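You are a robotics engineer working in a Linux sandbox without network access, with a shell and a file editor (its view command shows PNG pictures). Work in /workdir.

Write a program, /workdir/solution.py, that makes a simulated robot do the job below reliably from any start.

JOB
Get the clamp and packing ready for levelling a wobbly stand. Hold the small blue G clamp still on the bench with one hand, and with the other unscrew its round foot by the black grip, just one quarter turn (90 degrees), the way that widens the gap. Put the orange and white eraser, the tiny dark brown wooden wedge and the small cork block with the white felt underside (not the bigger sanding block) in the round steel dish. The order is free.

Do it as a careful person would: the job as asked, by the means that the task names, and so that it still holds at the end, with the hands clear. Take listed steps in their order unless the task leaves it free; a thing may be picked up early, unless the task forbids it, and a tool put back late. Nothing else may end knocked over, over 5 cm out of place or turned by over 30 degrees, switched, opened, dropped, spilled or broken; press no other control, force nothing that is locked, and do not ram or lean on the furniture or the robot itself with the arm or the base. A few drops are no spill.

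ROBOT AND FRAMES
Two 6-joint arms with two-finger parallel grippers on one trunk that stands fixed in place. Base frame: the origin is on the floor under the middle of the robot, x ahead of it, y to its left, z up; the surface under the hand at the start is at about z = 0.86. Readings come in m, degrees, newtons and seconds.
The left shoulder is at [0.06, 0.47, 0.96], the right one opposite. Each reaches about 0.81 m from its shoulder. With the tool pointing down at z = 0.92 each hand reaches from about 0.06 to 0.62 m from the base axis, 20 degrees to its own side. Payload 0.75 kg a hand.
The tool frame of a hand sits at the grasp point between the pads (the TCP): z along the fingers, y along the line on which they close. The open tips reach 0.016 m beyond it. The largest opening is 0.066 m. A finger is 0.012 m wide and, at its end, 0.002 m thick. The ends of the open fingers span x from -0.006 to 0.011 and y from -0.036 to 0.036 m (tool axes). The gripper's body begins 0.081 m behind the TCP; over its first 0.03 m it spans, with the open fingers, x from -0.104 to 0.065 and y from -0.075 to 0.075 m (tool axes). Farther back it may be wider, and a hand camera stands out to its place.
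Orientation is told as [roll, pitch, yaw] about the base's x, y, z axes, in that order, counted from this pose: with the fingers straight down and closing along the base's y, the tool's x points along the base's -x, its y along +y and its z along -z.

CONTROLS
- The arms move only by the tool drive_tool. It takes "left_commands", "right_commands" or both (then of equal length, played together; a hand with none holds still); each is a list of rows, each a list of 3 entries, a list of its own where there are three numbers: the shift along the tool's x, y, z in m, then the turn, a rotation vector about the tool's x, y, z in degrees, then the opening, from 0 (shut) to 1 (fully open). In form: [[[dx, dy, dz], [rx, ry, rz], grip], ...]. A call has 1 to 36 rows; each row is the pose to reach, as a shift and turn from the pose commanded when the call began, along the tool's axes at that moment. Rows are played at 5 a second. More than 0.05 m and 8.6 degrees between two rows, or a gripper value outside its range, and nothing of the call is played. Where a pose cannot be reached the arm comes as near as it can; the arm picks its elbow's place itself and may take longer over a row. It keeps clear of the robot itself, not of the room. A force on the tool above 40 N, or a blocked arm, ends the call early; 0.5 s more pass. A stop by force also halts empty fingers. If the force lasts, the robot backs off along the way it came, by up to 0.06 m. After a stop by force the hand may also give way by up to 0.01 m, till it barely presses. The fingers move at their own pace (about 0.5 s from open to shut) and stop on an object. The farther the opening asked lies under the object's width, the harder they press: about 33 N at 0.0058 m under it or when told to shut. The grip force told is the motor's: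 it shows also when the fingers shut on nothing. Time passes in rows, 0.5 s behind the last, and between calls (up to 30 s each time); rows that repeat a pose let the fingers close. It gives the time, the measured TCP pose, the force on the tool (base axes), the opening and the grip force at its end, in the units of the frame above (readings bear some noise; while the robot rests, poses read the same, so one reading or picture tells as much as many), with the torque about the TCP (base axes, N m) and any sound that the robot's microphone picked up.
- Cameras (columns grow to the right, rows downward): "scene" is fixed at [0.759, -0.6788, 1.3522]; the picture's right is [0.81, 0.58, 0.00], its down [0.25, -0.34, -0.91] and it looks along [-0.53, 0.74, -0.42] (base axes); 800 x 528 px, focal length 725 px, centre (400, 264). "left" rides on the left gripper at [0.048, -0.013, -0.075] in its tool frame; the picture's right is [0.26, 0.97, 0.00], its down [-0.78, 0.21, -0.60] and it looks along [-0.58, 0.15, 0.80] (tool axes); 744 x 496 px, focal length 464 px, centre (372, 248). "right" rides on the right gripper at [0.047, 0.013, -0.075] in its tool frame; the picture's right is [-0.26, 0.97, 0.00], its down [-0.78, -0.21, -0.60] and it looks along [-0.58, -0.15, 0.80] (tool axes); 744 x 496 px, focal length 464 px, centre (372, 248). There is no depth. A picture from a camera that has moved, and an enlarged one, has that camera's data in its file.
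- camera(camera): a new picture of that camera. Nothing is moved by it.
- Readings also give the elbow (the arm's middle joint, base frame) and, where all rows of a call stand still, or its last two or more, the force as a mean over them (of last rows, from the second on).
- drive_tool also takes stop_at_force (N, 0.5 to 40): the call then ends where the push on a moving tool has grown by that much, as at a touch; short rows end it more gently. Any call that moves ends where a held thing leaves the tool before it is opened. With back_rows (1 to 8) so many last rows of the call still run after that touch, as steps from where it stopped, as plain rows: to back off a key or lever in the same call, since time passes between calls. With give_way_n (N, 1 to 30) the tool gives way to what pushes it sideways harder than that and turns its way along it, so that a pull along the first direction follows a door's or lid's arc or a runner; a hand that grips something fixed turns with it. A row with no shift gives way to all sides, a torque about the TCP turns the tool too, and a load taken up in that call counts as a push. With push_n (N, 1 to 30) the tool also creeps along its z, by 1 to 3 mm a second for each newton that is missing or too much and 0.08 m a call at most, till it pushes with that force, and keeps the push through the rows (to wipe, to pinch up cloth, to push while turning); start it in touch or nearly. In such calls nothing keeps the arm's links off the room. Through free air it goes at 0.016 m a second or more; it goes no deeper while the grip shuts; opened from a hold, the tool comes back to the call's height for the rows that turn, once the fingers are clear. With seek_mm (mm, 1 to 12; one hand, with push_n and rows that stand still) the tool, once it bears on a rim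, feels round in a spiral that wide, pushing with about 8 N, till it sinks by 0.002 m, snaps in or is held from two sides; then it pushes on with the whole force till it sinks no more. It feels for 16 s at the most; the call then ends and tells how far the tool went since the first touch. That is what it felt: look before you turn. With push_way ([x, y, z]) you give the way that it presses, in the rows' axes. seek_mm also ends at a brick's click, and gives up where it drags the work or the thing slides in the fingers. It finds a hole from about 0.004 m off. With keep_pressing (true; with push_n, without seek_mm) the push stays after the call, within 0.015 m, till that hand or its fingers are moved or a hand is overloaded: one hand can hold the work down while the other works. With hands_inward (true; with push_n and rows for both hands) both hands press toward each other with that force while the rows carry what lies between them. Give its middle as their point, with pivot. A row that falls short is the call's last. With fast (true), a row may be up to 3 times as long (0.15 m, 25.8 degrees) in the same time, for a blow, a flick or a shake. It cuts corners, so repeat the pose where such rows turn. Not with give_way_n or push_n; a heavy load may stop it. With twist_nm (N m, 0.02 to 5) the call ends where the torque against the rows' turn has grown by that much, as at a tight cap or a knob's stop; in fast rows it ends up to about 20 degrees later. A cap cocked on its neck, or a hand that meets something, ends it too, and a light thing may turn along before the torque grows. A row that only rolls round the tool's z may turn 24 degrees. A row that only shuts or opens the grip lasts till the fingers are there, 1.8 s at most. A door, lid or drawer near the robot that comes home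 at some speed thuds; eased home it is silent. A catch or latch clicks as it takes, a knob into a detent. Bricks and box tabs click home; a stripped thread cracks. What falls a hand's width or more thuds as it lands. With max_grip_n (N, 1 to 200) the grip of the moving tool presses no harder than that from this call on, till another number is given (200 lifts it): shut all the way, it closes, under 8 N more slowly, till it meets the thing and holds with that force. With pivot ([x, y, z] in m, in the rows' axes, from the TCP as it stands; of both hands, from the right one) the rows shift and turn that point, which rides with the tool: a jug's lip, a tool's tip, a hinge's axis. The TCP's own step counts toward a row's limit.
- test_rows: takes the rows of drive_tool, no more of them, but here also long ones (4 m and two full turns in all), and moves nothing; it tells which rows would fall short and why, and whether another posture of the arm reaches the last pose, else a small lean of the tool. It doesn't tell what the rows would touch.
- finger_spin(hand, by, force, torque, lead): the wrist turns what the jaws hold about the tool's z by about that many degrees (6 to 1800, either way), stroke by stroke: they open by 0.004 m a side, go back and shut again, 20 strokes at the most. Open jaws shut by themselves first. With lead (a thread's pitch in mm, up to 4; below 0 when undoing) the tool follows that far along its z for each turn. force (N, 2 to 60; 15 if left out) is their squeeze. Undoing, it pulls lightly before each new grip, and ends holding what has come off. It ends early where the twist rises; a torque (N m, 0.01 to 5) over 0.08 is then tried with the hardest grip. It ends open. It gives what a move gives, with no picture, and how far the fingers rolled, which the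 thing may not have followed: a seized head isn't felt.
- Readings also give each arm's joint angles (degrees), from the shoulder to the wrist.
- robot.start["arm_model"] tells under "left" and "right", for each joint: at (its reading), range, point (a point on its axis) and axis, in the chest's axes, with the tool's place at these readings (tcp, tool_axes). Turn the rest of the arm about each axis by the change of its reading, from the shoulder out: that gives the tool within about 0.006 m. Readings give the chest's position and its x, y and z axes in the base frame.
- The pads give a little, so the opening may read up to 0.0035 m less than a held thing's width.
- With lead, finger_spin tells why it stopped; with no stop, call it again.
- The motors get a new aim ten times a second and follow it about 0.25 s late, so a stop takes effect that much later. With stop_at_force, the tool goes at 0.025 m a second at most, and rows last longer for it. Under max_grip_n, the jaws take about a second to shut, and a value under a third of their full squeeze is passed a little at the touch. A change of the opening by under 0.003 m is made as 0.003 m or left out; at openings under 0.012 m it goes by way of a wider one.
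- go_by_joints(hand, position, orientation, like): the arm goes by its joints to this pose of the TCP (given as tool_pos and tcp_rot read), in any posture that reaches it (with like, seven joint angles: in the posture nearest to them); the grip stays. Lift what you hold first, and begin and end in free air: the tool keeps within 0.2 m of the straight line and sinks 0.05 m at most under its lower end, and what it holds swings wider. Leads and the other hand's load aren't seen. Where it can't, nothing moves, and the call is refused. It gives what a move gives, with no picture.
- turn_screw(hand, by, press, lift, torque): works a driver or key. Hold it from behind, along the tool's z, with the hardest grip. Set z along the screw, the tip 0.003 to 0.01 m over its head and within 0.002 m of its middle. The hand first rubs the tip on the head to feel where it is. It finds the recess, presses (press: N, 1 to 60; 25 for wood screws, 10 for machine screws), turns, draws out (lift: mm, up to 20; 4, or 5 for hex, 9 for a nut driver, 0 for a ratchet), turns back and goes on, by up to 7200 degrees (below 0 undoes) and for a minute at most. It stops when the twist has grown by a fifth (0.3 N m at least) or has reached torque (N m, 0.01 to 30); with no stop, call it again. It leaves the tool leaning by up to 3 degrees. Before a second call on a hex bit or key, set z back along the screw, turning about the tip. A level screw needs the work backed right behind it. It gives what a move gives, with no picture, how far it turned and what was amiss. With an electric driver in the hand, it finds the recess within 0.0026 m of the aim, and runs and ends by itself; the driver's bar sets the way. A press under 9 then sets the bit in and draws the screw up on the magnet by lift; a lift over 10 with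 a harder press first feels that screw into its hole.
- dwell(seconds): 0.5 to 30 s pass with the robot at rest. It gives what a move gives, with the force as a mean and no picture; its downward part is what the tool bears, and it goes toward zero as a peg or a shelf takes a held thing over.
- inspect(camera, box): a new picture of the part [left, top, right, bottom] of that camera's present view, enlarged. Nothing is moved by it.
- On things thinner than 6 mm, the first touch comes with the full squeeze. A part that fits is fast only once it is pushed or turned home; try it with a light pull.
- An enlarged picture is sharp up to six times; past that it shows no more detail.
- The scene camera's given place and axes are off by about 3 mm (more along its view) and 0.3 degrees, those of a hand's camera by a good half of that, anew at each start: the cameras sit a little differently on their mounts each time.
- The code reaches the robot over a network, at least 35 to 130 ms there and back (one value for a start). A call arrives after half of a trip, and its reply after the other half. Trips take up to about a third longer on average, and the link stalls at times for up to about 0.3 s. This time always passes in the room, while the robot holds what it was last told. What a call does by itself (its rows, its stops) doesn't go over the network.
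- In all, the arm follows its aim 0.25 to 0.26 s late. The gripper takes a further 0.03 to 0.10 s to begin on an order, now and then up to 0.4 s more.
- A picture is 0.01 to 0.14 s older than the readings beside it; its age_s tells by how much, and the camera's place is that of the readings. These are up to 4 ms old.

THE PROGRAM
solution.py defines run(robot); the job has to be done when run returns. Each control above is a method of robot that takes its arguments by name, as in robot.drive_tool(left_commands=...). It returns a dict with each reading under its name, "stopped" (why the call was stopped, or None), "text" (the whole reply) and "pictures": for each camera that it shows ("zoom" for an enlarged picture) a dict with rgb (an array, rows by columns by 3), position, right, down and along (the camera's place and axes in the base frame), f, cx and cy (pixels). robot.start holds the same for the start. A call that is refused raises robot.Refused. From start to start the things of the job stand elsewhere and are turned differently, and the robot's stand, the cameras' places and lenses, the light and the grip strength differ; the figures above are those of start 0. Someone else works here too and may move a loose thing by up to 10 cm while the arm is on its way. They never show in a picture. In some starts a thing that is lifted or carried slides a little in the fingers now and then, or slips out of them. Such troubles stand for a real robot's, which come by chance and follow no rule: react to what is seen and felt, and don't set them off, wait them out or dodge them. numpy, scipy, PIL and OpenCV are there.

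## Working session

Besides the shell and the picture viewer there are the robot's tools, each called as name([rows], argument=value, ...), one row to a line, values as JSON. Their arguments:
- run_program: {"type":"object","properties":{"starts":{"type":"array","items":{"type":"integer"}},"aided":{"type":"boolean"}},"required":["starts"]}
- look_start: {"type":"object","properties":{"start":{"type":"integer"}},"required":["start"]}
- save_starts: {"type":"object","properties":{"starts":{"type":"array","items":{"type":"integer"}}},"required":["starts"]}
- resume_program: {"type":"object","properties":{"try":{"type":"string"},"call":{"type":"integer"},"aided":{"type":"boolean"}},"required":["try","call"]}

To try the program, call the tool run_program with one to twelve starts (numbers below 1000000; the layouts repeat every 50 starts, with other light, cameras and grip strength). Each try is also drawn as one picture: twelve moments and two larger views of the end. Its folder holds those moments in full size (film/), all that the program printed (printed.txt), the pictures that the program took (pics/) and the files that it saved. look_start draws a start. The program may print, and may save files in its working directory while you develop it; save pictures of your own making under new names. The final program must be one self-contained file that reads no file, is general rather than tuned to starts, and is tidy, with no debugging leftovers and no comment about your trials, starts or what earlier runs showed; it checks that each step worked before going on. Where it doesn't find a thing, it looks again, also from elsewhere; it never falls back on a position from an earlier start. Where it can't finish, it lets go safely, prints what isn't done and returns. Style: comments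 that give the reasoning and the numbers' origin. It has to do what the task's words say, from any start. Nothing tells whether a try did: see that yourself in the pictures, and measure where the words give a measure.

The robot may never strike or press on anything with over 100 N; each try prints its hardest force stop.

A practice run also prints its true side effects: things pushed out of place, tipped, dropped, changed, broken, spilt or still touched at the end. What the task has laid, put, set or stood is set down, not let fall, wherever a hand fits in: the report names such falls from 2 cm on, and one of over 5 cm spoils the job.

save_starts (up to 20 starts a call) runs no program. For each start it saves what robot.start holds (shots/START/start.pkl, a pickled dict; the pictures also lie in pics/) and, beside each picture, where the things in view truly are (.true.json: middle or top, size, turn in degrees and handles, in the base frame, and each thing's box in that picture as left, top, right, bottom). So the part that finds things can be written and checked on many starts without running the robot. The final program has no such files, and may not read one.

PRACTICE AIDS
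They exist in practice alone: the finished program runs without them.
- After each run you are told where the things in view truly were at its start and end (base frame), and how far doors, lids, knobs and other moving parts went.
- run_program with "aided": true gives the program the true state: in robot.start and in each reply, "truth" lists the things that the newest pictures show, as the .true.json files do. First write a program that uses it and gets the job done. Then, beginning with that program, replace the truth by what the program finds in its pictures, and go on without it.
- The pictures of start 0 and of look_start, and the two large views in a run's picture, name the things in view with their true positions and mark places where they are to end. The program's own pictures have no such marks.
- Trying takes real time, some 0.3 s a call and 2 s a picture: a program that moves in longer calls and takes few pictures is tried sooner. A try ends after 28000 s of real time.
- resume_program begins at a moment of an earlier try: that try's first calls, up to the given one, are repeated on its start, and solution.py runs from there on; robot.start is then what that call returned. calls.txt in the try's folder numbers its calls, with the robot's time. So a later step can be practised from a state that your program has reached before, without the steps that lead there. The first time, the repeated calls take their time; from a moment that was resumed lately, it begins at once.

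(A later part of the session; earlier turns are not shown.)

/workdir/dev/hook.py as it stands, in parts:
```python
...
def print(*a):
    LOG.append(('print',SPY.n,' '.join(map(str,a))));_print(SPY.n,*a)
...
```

View /workdir/v/ends.jpg

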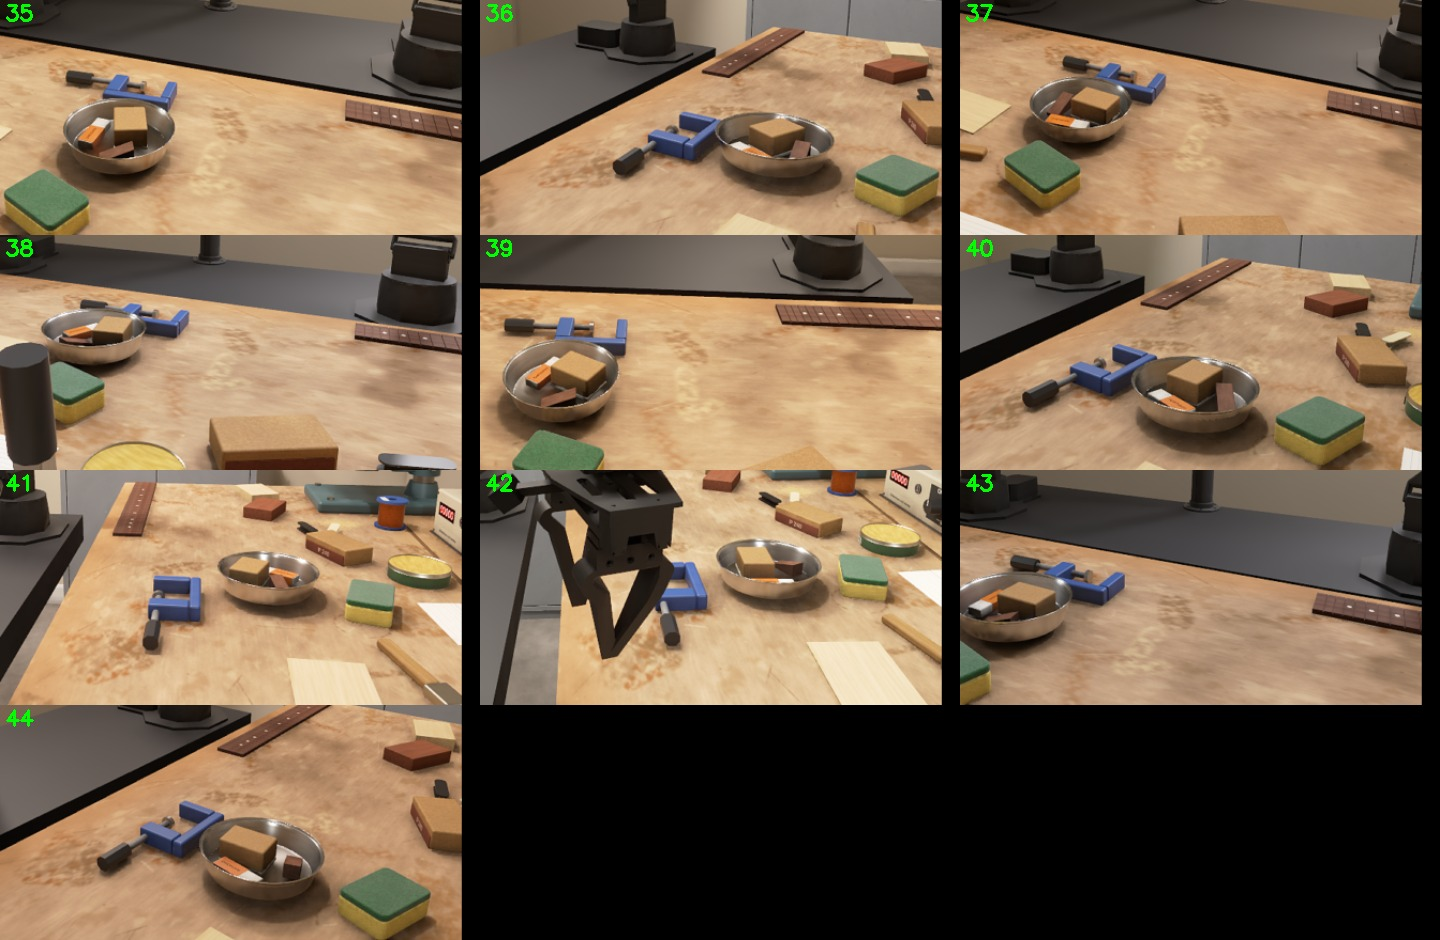

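run_program(starts=[45,46,47,48,49], aided=false)

```text
start 45: the program ran to its end; ended at 312 s after 190 calls; force stops 0; side effects: none; picture: runs/028_start45/film.png
truly, at the start (base frame, m): small G clamp middle [0.465, 0.012, 0.872], turned -90.0 degrees; small G clamp screw middle [0.44, -0.084, 0.872], turned to 0.0 degrees (shut -4320.0, open 2880.0); eraser middle [0.595, 0.115, 0.866], turned 128.0 degrees; steel parts dish middle [0.6, -0.01, 0.881], turned -90.0 degrees; mahogany wedge middle [0.431, 0.351, 0.87], turned 131.0 degrees; felt-faced cork rubbing block middle [0.465, -0.278, 0.876], turned 110.0 degrees; small G clamp pad middle [0.44, 0.011, 0.872], slid to 0.0 (shut -0.036, open 0.024); maple headstock veneer middle [0.645, -0.22, 0.861], turned -93.0 degrees; middle bench drawer middle [0.503, -0.2, 0.731], slid to 0.0 (shut 0.0, open 0.34)
truly, at the end (base frame, m): small G clamp middle [0.469, 0.015, 0.872], turned -89.0 degrees; small G clamp screw middle [0.446, -0.082, 0.872], turned to 87.8 degrees (shut -4320.0, open 2880.0); eraser middle [0.631, 0.005, 0.88], turned 111.0 degrees; steel parts dish middle [0.6, -0.01, 0.881], turned -90.0 degrees; mahogany wedge middle [0.581, 0.016, 0.884], turned -177.0 degrees; felt-faced cork rubbing block middle [0.592, -0.033, 0.89], turned -158.0 degrees; slotted rosewood fingerboard middle [0.36, 0.55, 0.863], turned -90.0 degrees
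truly, parts that move: small G clamp screw turns from -4320 (shut) to 2880 (open) degrees: 0 at the start, 0 to 87.8 on the way, 87.8 at the end; small G clamp pad slides from -36 (shut) to 24 (open) mm: 0 at the start, 0 to 0.7 on the way, 0.7 at the end; middle bench drawer slides from 0 (shut) to 340 (open) mm: 0 at the start, 0 to 0 on the way, 0 at the end; left bench drawer slides from 0 (shut) to 340 (open) mm: 0 at the start, 0 to 0 on the way, 0 at the end; drill table clamp turns from 0 (shut) to 95 (open) degrees: 95 at the start, 95 to 95 on the way, 95 at the end; counter reset key slides from 0 (shut) to 2 (open) mm: -0 at the start, -0 to -0 on the way, -0 at the end; winder speed dial turns from 0 (shut) to 180 (open) degrees: 0 at the start, 0 to 0 on the way, 0 at the end; caliper slider slides from 0 (shut) to 110 (open) mm: -0 at the start, -0 to -0 on the way, -0 at the end

start 46: the program ran to its end; ended at 315 s after 186 calls; force stops 0; side effects: none; picture: runs/028_start46/film.png
truly, at the start (base frame, m): small G clamp middle [0.415, 0.062, 0.872], turned -90.0 degrees; small G clamp screw middle [0.39, -0.034, 0.872], turned to 0.0 degrees (shut -4320.0, open 2880.0); eraser middle [0.541, 0.16, 0.866], turned -121.0 degrees; steel parts dish middle [0.55, 0.04, 0.881], turned -90.0 degrees; mahogany wedge middle [0.501, 0.328, 0.87], turned -62.0 degrees; felt-faced cork rubbing block middle [0.469, -0.074, 0.876], turned 173.0 degrees; small G clamp pad middle [0.39, 0.061, 0.872], slid to 0.0 (shut -0.036, open 0.024); maple headstock veneer middle [0.595, -0.17, 0.861], turned -93.0 degrees; middle bench drawer middle [0.453, -0.15, 0.731], slid to 0.0 (shut 0.0, open 0.34); sponge middle [0.69, 0.06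, 0.876]
truly, at the end (base frame, m): small G clamp middle [0.415, 0.068, 0.872], turned -90.0 degrees; small G clamp screw middle [0.39, -0.029, 0.872], turned to 90.2 degrees (shut -4320.0, open 2880.0); eraser middle [0.548, 0.003, 0.88], turned 0.0 degrees; steel parts dish middle [0.55, 0.04, 0.881], turned -90.0 degrees; mahogany wedge middle [0.583, 0.042, 0.884], turned -72.0 degrees; felt-faced cork rubbing block middle [0.543, 0.056, 0.89], turned -93.0 degrees; slotted rosewood fingerboard middle [0.31, 0.6, 0.863], turned -90.0 degrees; cavity cover template middle [0.544, -0.6, 0.862], turned -90.0 degrees; caliper slider middle [0.584, -0.539, 0.867], slid to -0.0 (shut 0.0, open 0.11); vernier caliper middle [0.562, -0.592, 0.866], turned -106.0 degrees; small G clamp pad middle [0.39, 0.066, 0.872], slid to 0.0008 (shut -0.036, open 0.024); mahogany block middle [0.6, 0.56, 0.872], turned -116.0 degrees; black pickup bobbin middle [0.67, 0.43, 0.867], turned -74.0 degrees; maple headstock veneer middle [0.595, -0.17, 0.861], turned -93.0 degrees
truly, parts that move: small G clamp screw turns from -4320 (shut) to 2880 (open) degrees: 0 at the start, 0 to 90.2 on the way, 90.2 at the end; small G clamp pad slides from -36 (shut) to 24 (open) mm: 0 at the start, 0 to 0.8 on the way, 0.8 at the end; middle bench drawer slides from 0 (shut) to 340 (open) mm: 0 at the start, 0 to 0 on the way, 0 at the end; caliper slider slides from 0 (shut) to 110 (open) mm: -0 at the start, -0 to -0 on the way, -0 at the end; winder speed dial turns from 0 (shut) to 180 (open) degrees: 0 at the start, 0 to 0 on the way, 0 at the end; glue pot dial turns from 0 (shut) to 180 (open) degrees: 0 at the start, 0 to 0 on the way, 0 at the end
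the cork block has moved

start 47: the program ran to its end; ended at 284 s after 174 calls; force stops 1, the hardest at 40 N; side effects: none; picture: runs/028_start47/film.png
truly, at the start (base frame, m): small G clamp middle [0.415, 0.012, 0.872], turned -90.0 degrees; small G clamp screw middle [0.39, -0.084, 0.872], turned to 0.0 degrees (shut -4320.0, open 2880.0); eraser middle [0.595, 0.132, 0.866], turned 166.0 degrees; steel parts dish middle [0.55, -0.01, 0.881], turned -90.0 degrees; mahogany wedge middle [0.483, 0.237, 0.87], turned 175.0 degrees; felt-faced cork rubbing block middle [0.446, -0.156, 0.876], turned -13.0 degrees; small G clamp pad middle [0.39, 0.011, 0.872], slid to 0.0 (shut -0.036, open 0.024); middle bench drawer middle [0.453, -0.2, 0.731], slid to 0.0 (shut 0.0, open 0.34); maple headstock veneer middle [0.595, -0.22, 0.861], turned -93.0 degrees
truly, at the end (base frame, m): small G clamp middle [0.417, 0.01, 0.872], turned -89.0 degrees; small G clamp screw middle [0.393, -0.087, 0.872], turned to 91.6 degrees (shut -4320.0, open 2880.0); eraser middle [0.584, 0.0, 0.88], turned 97.0 degrees; steel parts dish middle [0.55, -0.01, 0.881], turned -90.0 degrees; mahogany wedge middle [0.54, -0.045, 0.884], turned 178.0 degrees; felt-faced cork rubbing block middle [0.539, 0.009, 0.89], turned 83.0 degrees; slotted rosewood fingerboard middle [0.31, 0.55, 0.863], turned -90.0 degrees; maple headstock veneer middle [0.595, -0.22, 0.861], turned -93.0 degrees; cavity cover template middle [0.544, -0.65, 0.862], turned -90.0 degrees; vernier caliper middle [0.562, -0.642, 0.866], turned -106.0 degrees
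truly, parts that move: small G clamp screw turns from -4320 (shut) to 2880 (open) degrees: 0 at the start, 0 to 91.6 on the way, 91.6 at the end; small G clamp pad slides from -36 (shut) to 24 (open) mm: 0 at the start, 0 to 0.8 on the way, 0.8 at the end; middle bench drawer slides from 0 (shut) to 340 (open) mm: 0 at the start, 0 to 0 on the way, 0 at the end; left bench drawer slides from 0 (shut) to 340 (open) mm: 0 at the start, 0 to 0 on the way, 0 at the end; winder speed dial turns from 0 (shut) to 180 (open) degrees: 0 at the start, 0 to 0 on the way, 0 at the end; caliper slider slides from 0 (shut) to 110 (open) mm: -0 at the start, -0 to -0 on the way, -0 at the end; glue pot dial turns from 0 (shut) to 180 (open) degrees: 0 at the start, 0 to 0 on the way, 0 at the end; counter reset key slides from 0 (shut) to 2 (open) mm: -0 at the start, -0 to -0 on the way, -0 at the end

start 48: the program ran to its end; ended at 281 s after 180 calls; force stops 0; side effects: none; picture: runs/028_start48/film.png
truly, at the start (base frame, m): small G clamp middle [0.415, -0.038, 0.872], turned -90.0 degrees; small G clamp screw middle [0.39, -0.134, 0.872], turned to 0.0 degrees (shut -4320.0, open 2880.0); eraser middle [0.568, 0.091, 0.866], turned -27.0 degrees; steel parts dish middle [0.55, -0.06, 0.881], turned -90.0 degrees; mahogany wedge middle [0.376, 0.292, 0.87], turned 56.0 degrees; felt-faced cork rubbing block middle [0.3, -0.301, 0.876], turned 134.0 degrees; small G clamp pad middle [0.39, -0.039, 0.872], slid to 0.0 (shut -0.036, open 0.024); maple headstock veneer middle [0.595, -0.27, 0.861], turned -93.0 degrees
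truly, at the end (base frame, m): small G clamp middle [0.415, -0.038, 0.872], turned -91.0 degrees; small G clamp screw middle [0.389, -0.135, 0.872], turned to 92.1 degrees (shut -4320.0, open 2880.0); eraser middle [0.58, -0.048, 0.88], turned -68.0 degrees; steel parts dish middle [0.55, -0.06, 0.881], turned -90.0 degrees; mahogany wedge middle [0.54, -0.096, 0.884], turned -28.0 degrees; felt-faced cork rubbing block middle [0.535, -0.048, 0.89], turned -161.0 degrees; slotted rosewood fingerboard middle [0.31, 0.5, 0.863], turned -90.0 degrees; maple headstock veneer middle [0.595, -0.27, 0.861], turned -93.0 degrees; small G clamp pad middle [0.39, -0.04, 0.872], slid to 0.0008 (shut -0.036, open 0.024); caliper slider middle [0.584, -0.639, 0.867], slid to -0.0 (shut 0.0, open 0.11); cavity cover template middle [0.545, -0.7, 0.862], turned -90.0 degrees
truly, parts that move: small G clamp screw turns from -4320 (shut) to 2880 (open) degrees: 0 at the start, -1 to 92.1 on the way, 92.1 at the end; small G clamp pad slides from -36 (shut) to 24 (open) mm: 0 at the start, 0 to 0.8 on the way, 0.8 at the end; left bench drawer slides from 0 (shut) to 340 (open) mm: 0 at the start, 0 to 0 on the way, 0 at the end; middle bench drawer slides from 0 (shut) to 340 (open) mm: 0 at the start, 0 to 0 on the way, 0 at the end; caliper slider slides from 0 (shut) to 110 (open) mm: -0 at the start, -0 to -0 on the way, -0 at the end; glue pot dial turns from 0 (shut) to 180 (open) degrees: 0 at the start, 0 to 0 on the way, 0 at the end; winder speed dial turns from 0 (shut) to 180 (open) degrees: 0 at the start, 0 to 0 on the way, 0 at the end; counter reset key slides from 0 (shut) to 2 (open) mm: -0 at the start, -0 to -0 on the way, -0 at the end

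start 49: the program ran to its end; ended at 272 s after 168 calls; force stops 2, the hardest at 40 N; side effects: none; picture: runs/028_start49/film.png
truly, at the start (base frame, m): small G clamp middle [0.419, -0.008, 0.872], turned -89.0 degrees; small G clamp screw middle [0.396, -0.104, 0.872], turned to 0.0 degrees (shut -4320.0, open 2880.0); eraser middle [0.677, 0.112, 0.866], turned -145.0 degrees; steel parts dish middle [0.545, -0.002, 0.881], turned -87.0 degrees; mahogany wedge middle [0.475, 0.147, 0.87], turned 67.0 degrees; felt-faced cork rubbing block middle [0.305, -0.077, 0.876], turned 32.0 degrees; small G clamp pad middle [0.394, -0.009, 0.872], slid to 0.0 (shut -0.036, open 0.024); maple headstock veneer middle [0.595, -0.22, 0.861], turned -93.0 degrees; middle bench drawer middle [0.453, -0.2, 0.731], slid to 0.0 (shut 0.0, open 0.34)
truly, at the end (base frame, m): small G clamp middle [0.419, -0.01, 0.872], turned -89.0 degrees; small G clamp screw middle [0.395, -0.107, 0.872], turned to 91.3 degrees (shut -4320.0, open 2880.0); eraser middle [0.583, 0.004, 0.88], turned 94.0 degrees; steel parts dish middle [0.545, -0.002, 0.881], turned -87.0 degrees; mahogany wedge middle [0.534, -0.041, 0.884], turned 176.0 degrees; felt-faced cork rubbing block middle [0.531, 0.009, 0.89], turned 82.0 degrees; slotted rosewood fingerboard middle [0.31, 0.55, 0.863], turned -90.0 degrees; mahogany block middle [0.6, 0.51, 0.872], turned -116.0 degrees; maple headstock veneer middle [0.595, -0.22, 0.861], turned -93.0 degrees; cavity cover template middle [0.544, -0.65, 0.862], turned -90.0 degrees; vernier caliper middle [0.562, -0.642, 0.866], turned -106.0 degrees; black pickup bobbin middle [0.67, 0.38, 0.867], turned -74.0 degrees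; maple block middle [0.595, 0.65, 0.872], turned -73.0 degrees
truly, parts that move: small G clamp screw turns from -4320 (shut) to 2880 (open) degrees: 0 at the start, -0.9 to 91.3 on the way, 91.3 at the end; small G clamp pad slides from -36 (shut) to 24 (open) mm: 0 at the start, 0 to 0.8 on the way, 0.8 at the end; middle bench drawer slides from 0 (shut) to 340 (open) mm: 0 at the start, 0 to 0 on the way, 0 at the end; left bench drawer slides from 0 (shut) to 340 (open) mm: 0 at the start, 0 to 0 on the way, 0 at the end; winder speed dial turns from 0 (shut) to 180 (open) degrees: 0 at the start, 0 to 0 on the way, 0 at the end; counter reset key slides from 0 (shut) to 2 (open) mm: -0 at the start, -0 to -0 on the way, -0 at the end; winder platter turns from 0 (shut) to 360 (open) degrees: 0 at the start, 0 to 0 on the way, 0 at the end; caliper slider slides from 0 (shut) to 110 (open) mm: -0 at the start, -0 to -0 on the way, -0 at the end
```

```bash
cd /workdir; md5sum solution.py runs/028_start49/solution.py runs/027_start35/solution.py; ls runs/027_start40/pics | grep -v json | tr '\n' ' '; python - <<'EOF'
import glob,cv2,numpy as np
ims=[]
for s in range(45,50):
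    f=sorted(glob.glob(f'runs/028_start{s}/film/*.png'))[-1]
    im=cv2.imread(f);h,w=im.shape[:2]
    im=cv2.resize(im,(480,int(480*h/w)))
    cv2.putText(im,str(s),(5,20),0,0.7,(0,255,0),2);ims.append(im)
ims+=[ims[0]*0]
cv2.imwrite('v/ends.jpg',np.vstack([np.hstack(ims[i:i+3]) for i in range(0,6,3)]),[1,92])
rows=[]
for r in ('027_start36','027_start40','027_start44','028_start46'):
    fs=sorted(f for f in glob.glob(f'runs/{r}/pics/*') if not f.endswith('json'))
    print(r,len(fs))
    hand='right' if r[-2:] in('36','46') else 'left'
    fs=[f for f in fs if hand in f.split('/')[-1]]
    fs=fs[2:12] if hand=='right' else fs[9:19]
    t=[]
    for f in fs:
        im=cv2.resize(cv2.imread(f),(300,200));cv2.putText(im,r[-2:]+' '+f.split('/')[-1][:-4],(5,18),0,0.55,(0,255,0),2);t.append(im)
    t+=[t[0]*0]*(10-len(t))
    rows+=[np.hstack(t[:5]),np.hstack(t[5:])]
cv2.imwrite('v/retry.jpg',np.vstack(rows),[1,88])
EOF
```

```text
899feb1f364c64b4d4c33f2913108693  solution.py
899feb1f364c64b4d4c33f2913108693  runs/028_start49/solution.py
899feb1f364c64b4d4c33f2913108693  runs/027_start35/solution.py
000_left.png 000_right.png 000_scene.png 006_right.png 009_right.png 013_left.png 015_left.png 017_left.png 020_left.png 023_left.png 024_scene.png 026_left.png 030_left.png 038_left.png 041_scene.png 042_left.png 051_left.png 053_left.png 056_left.png 057_scene.png 059_left.png 063_left.png 067_left.png 069_left.png 072_left.png 075_left.png 076_scene.png 078_left.png 082_left.png 088_left.png 091_scene.png 092_left.png 100_left.png 104_right.png 107_right.png 108_scene.png 110_right.png 113_right.png 120_right.png 123_scene.png 124_right.png 131_right.png 135_left.png 137_left.png 140_left.png 147_right.png 148_right.png 149_right.png 150_right.png 152_right.png 155_right.png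 164_right.png 167_right.png 170_right.png 178_right.png 180_right.png 183_right.png 191_right.png 193_right.png 196_right.png 204_right.png 211_left.png 027_start36 63
027_start40 62
027_start44 65
028_start46 61
```

View /workdir/v/ends.jpg

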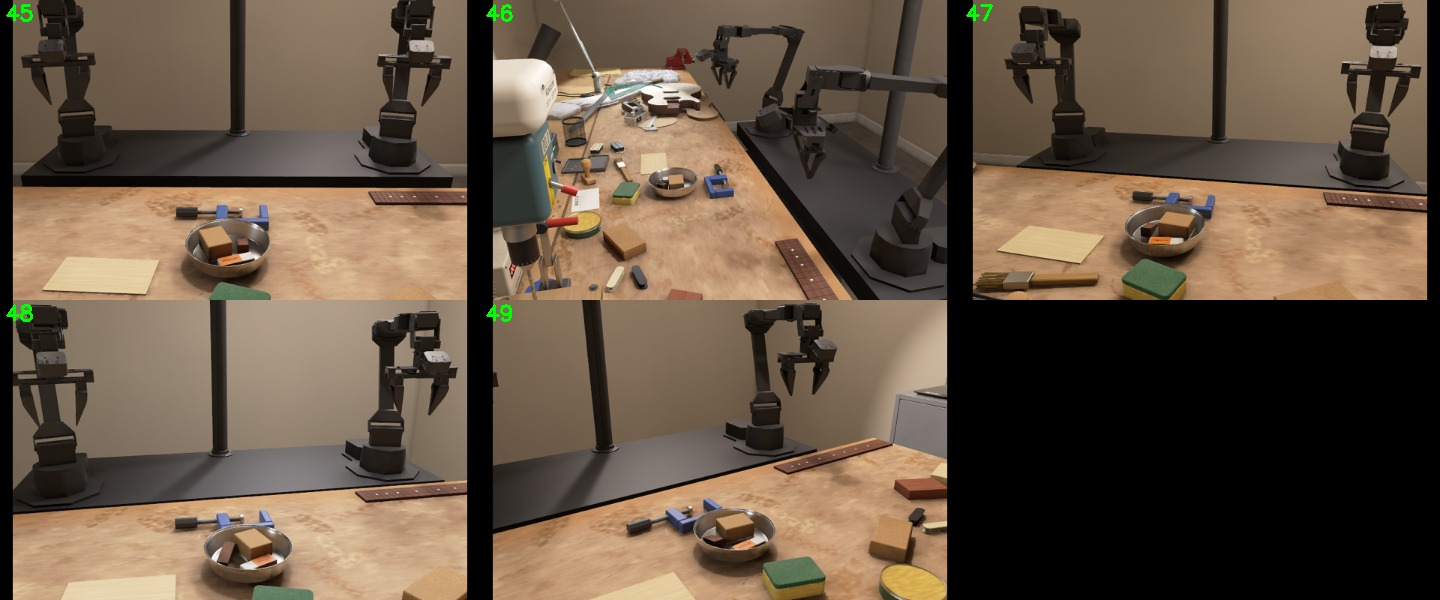

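View /workdir/v/retry.jpg

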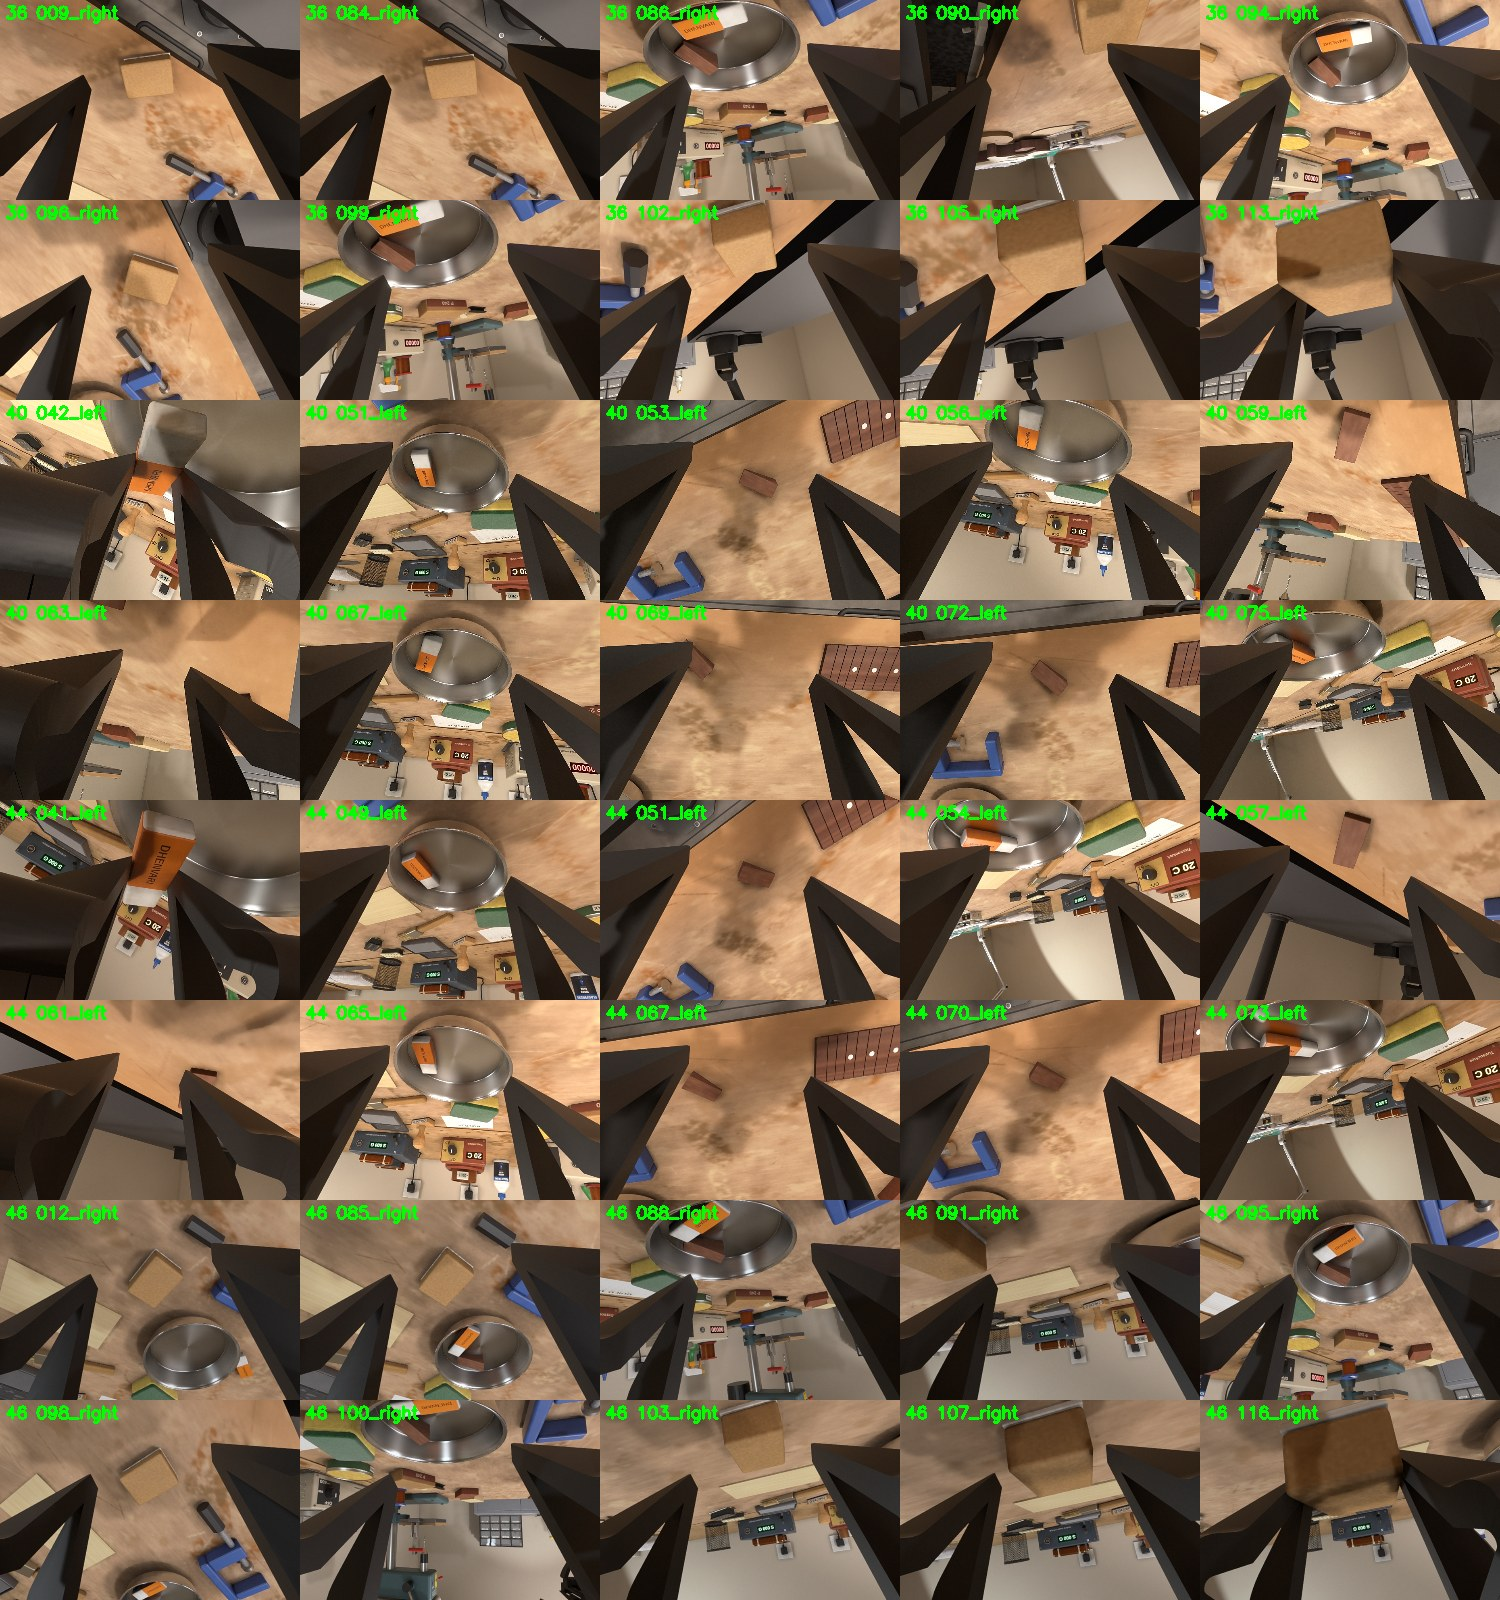

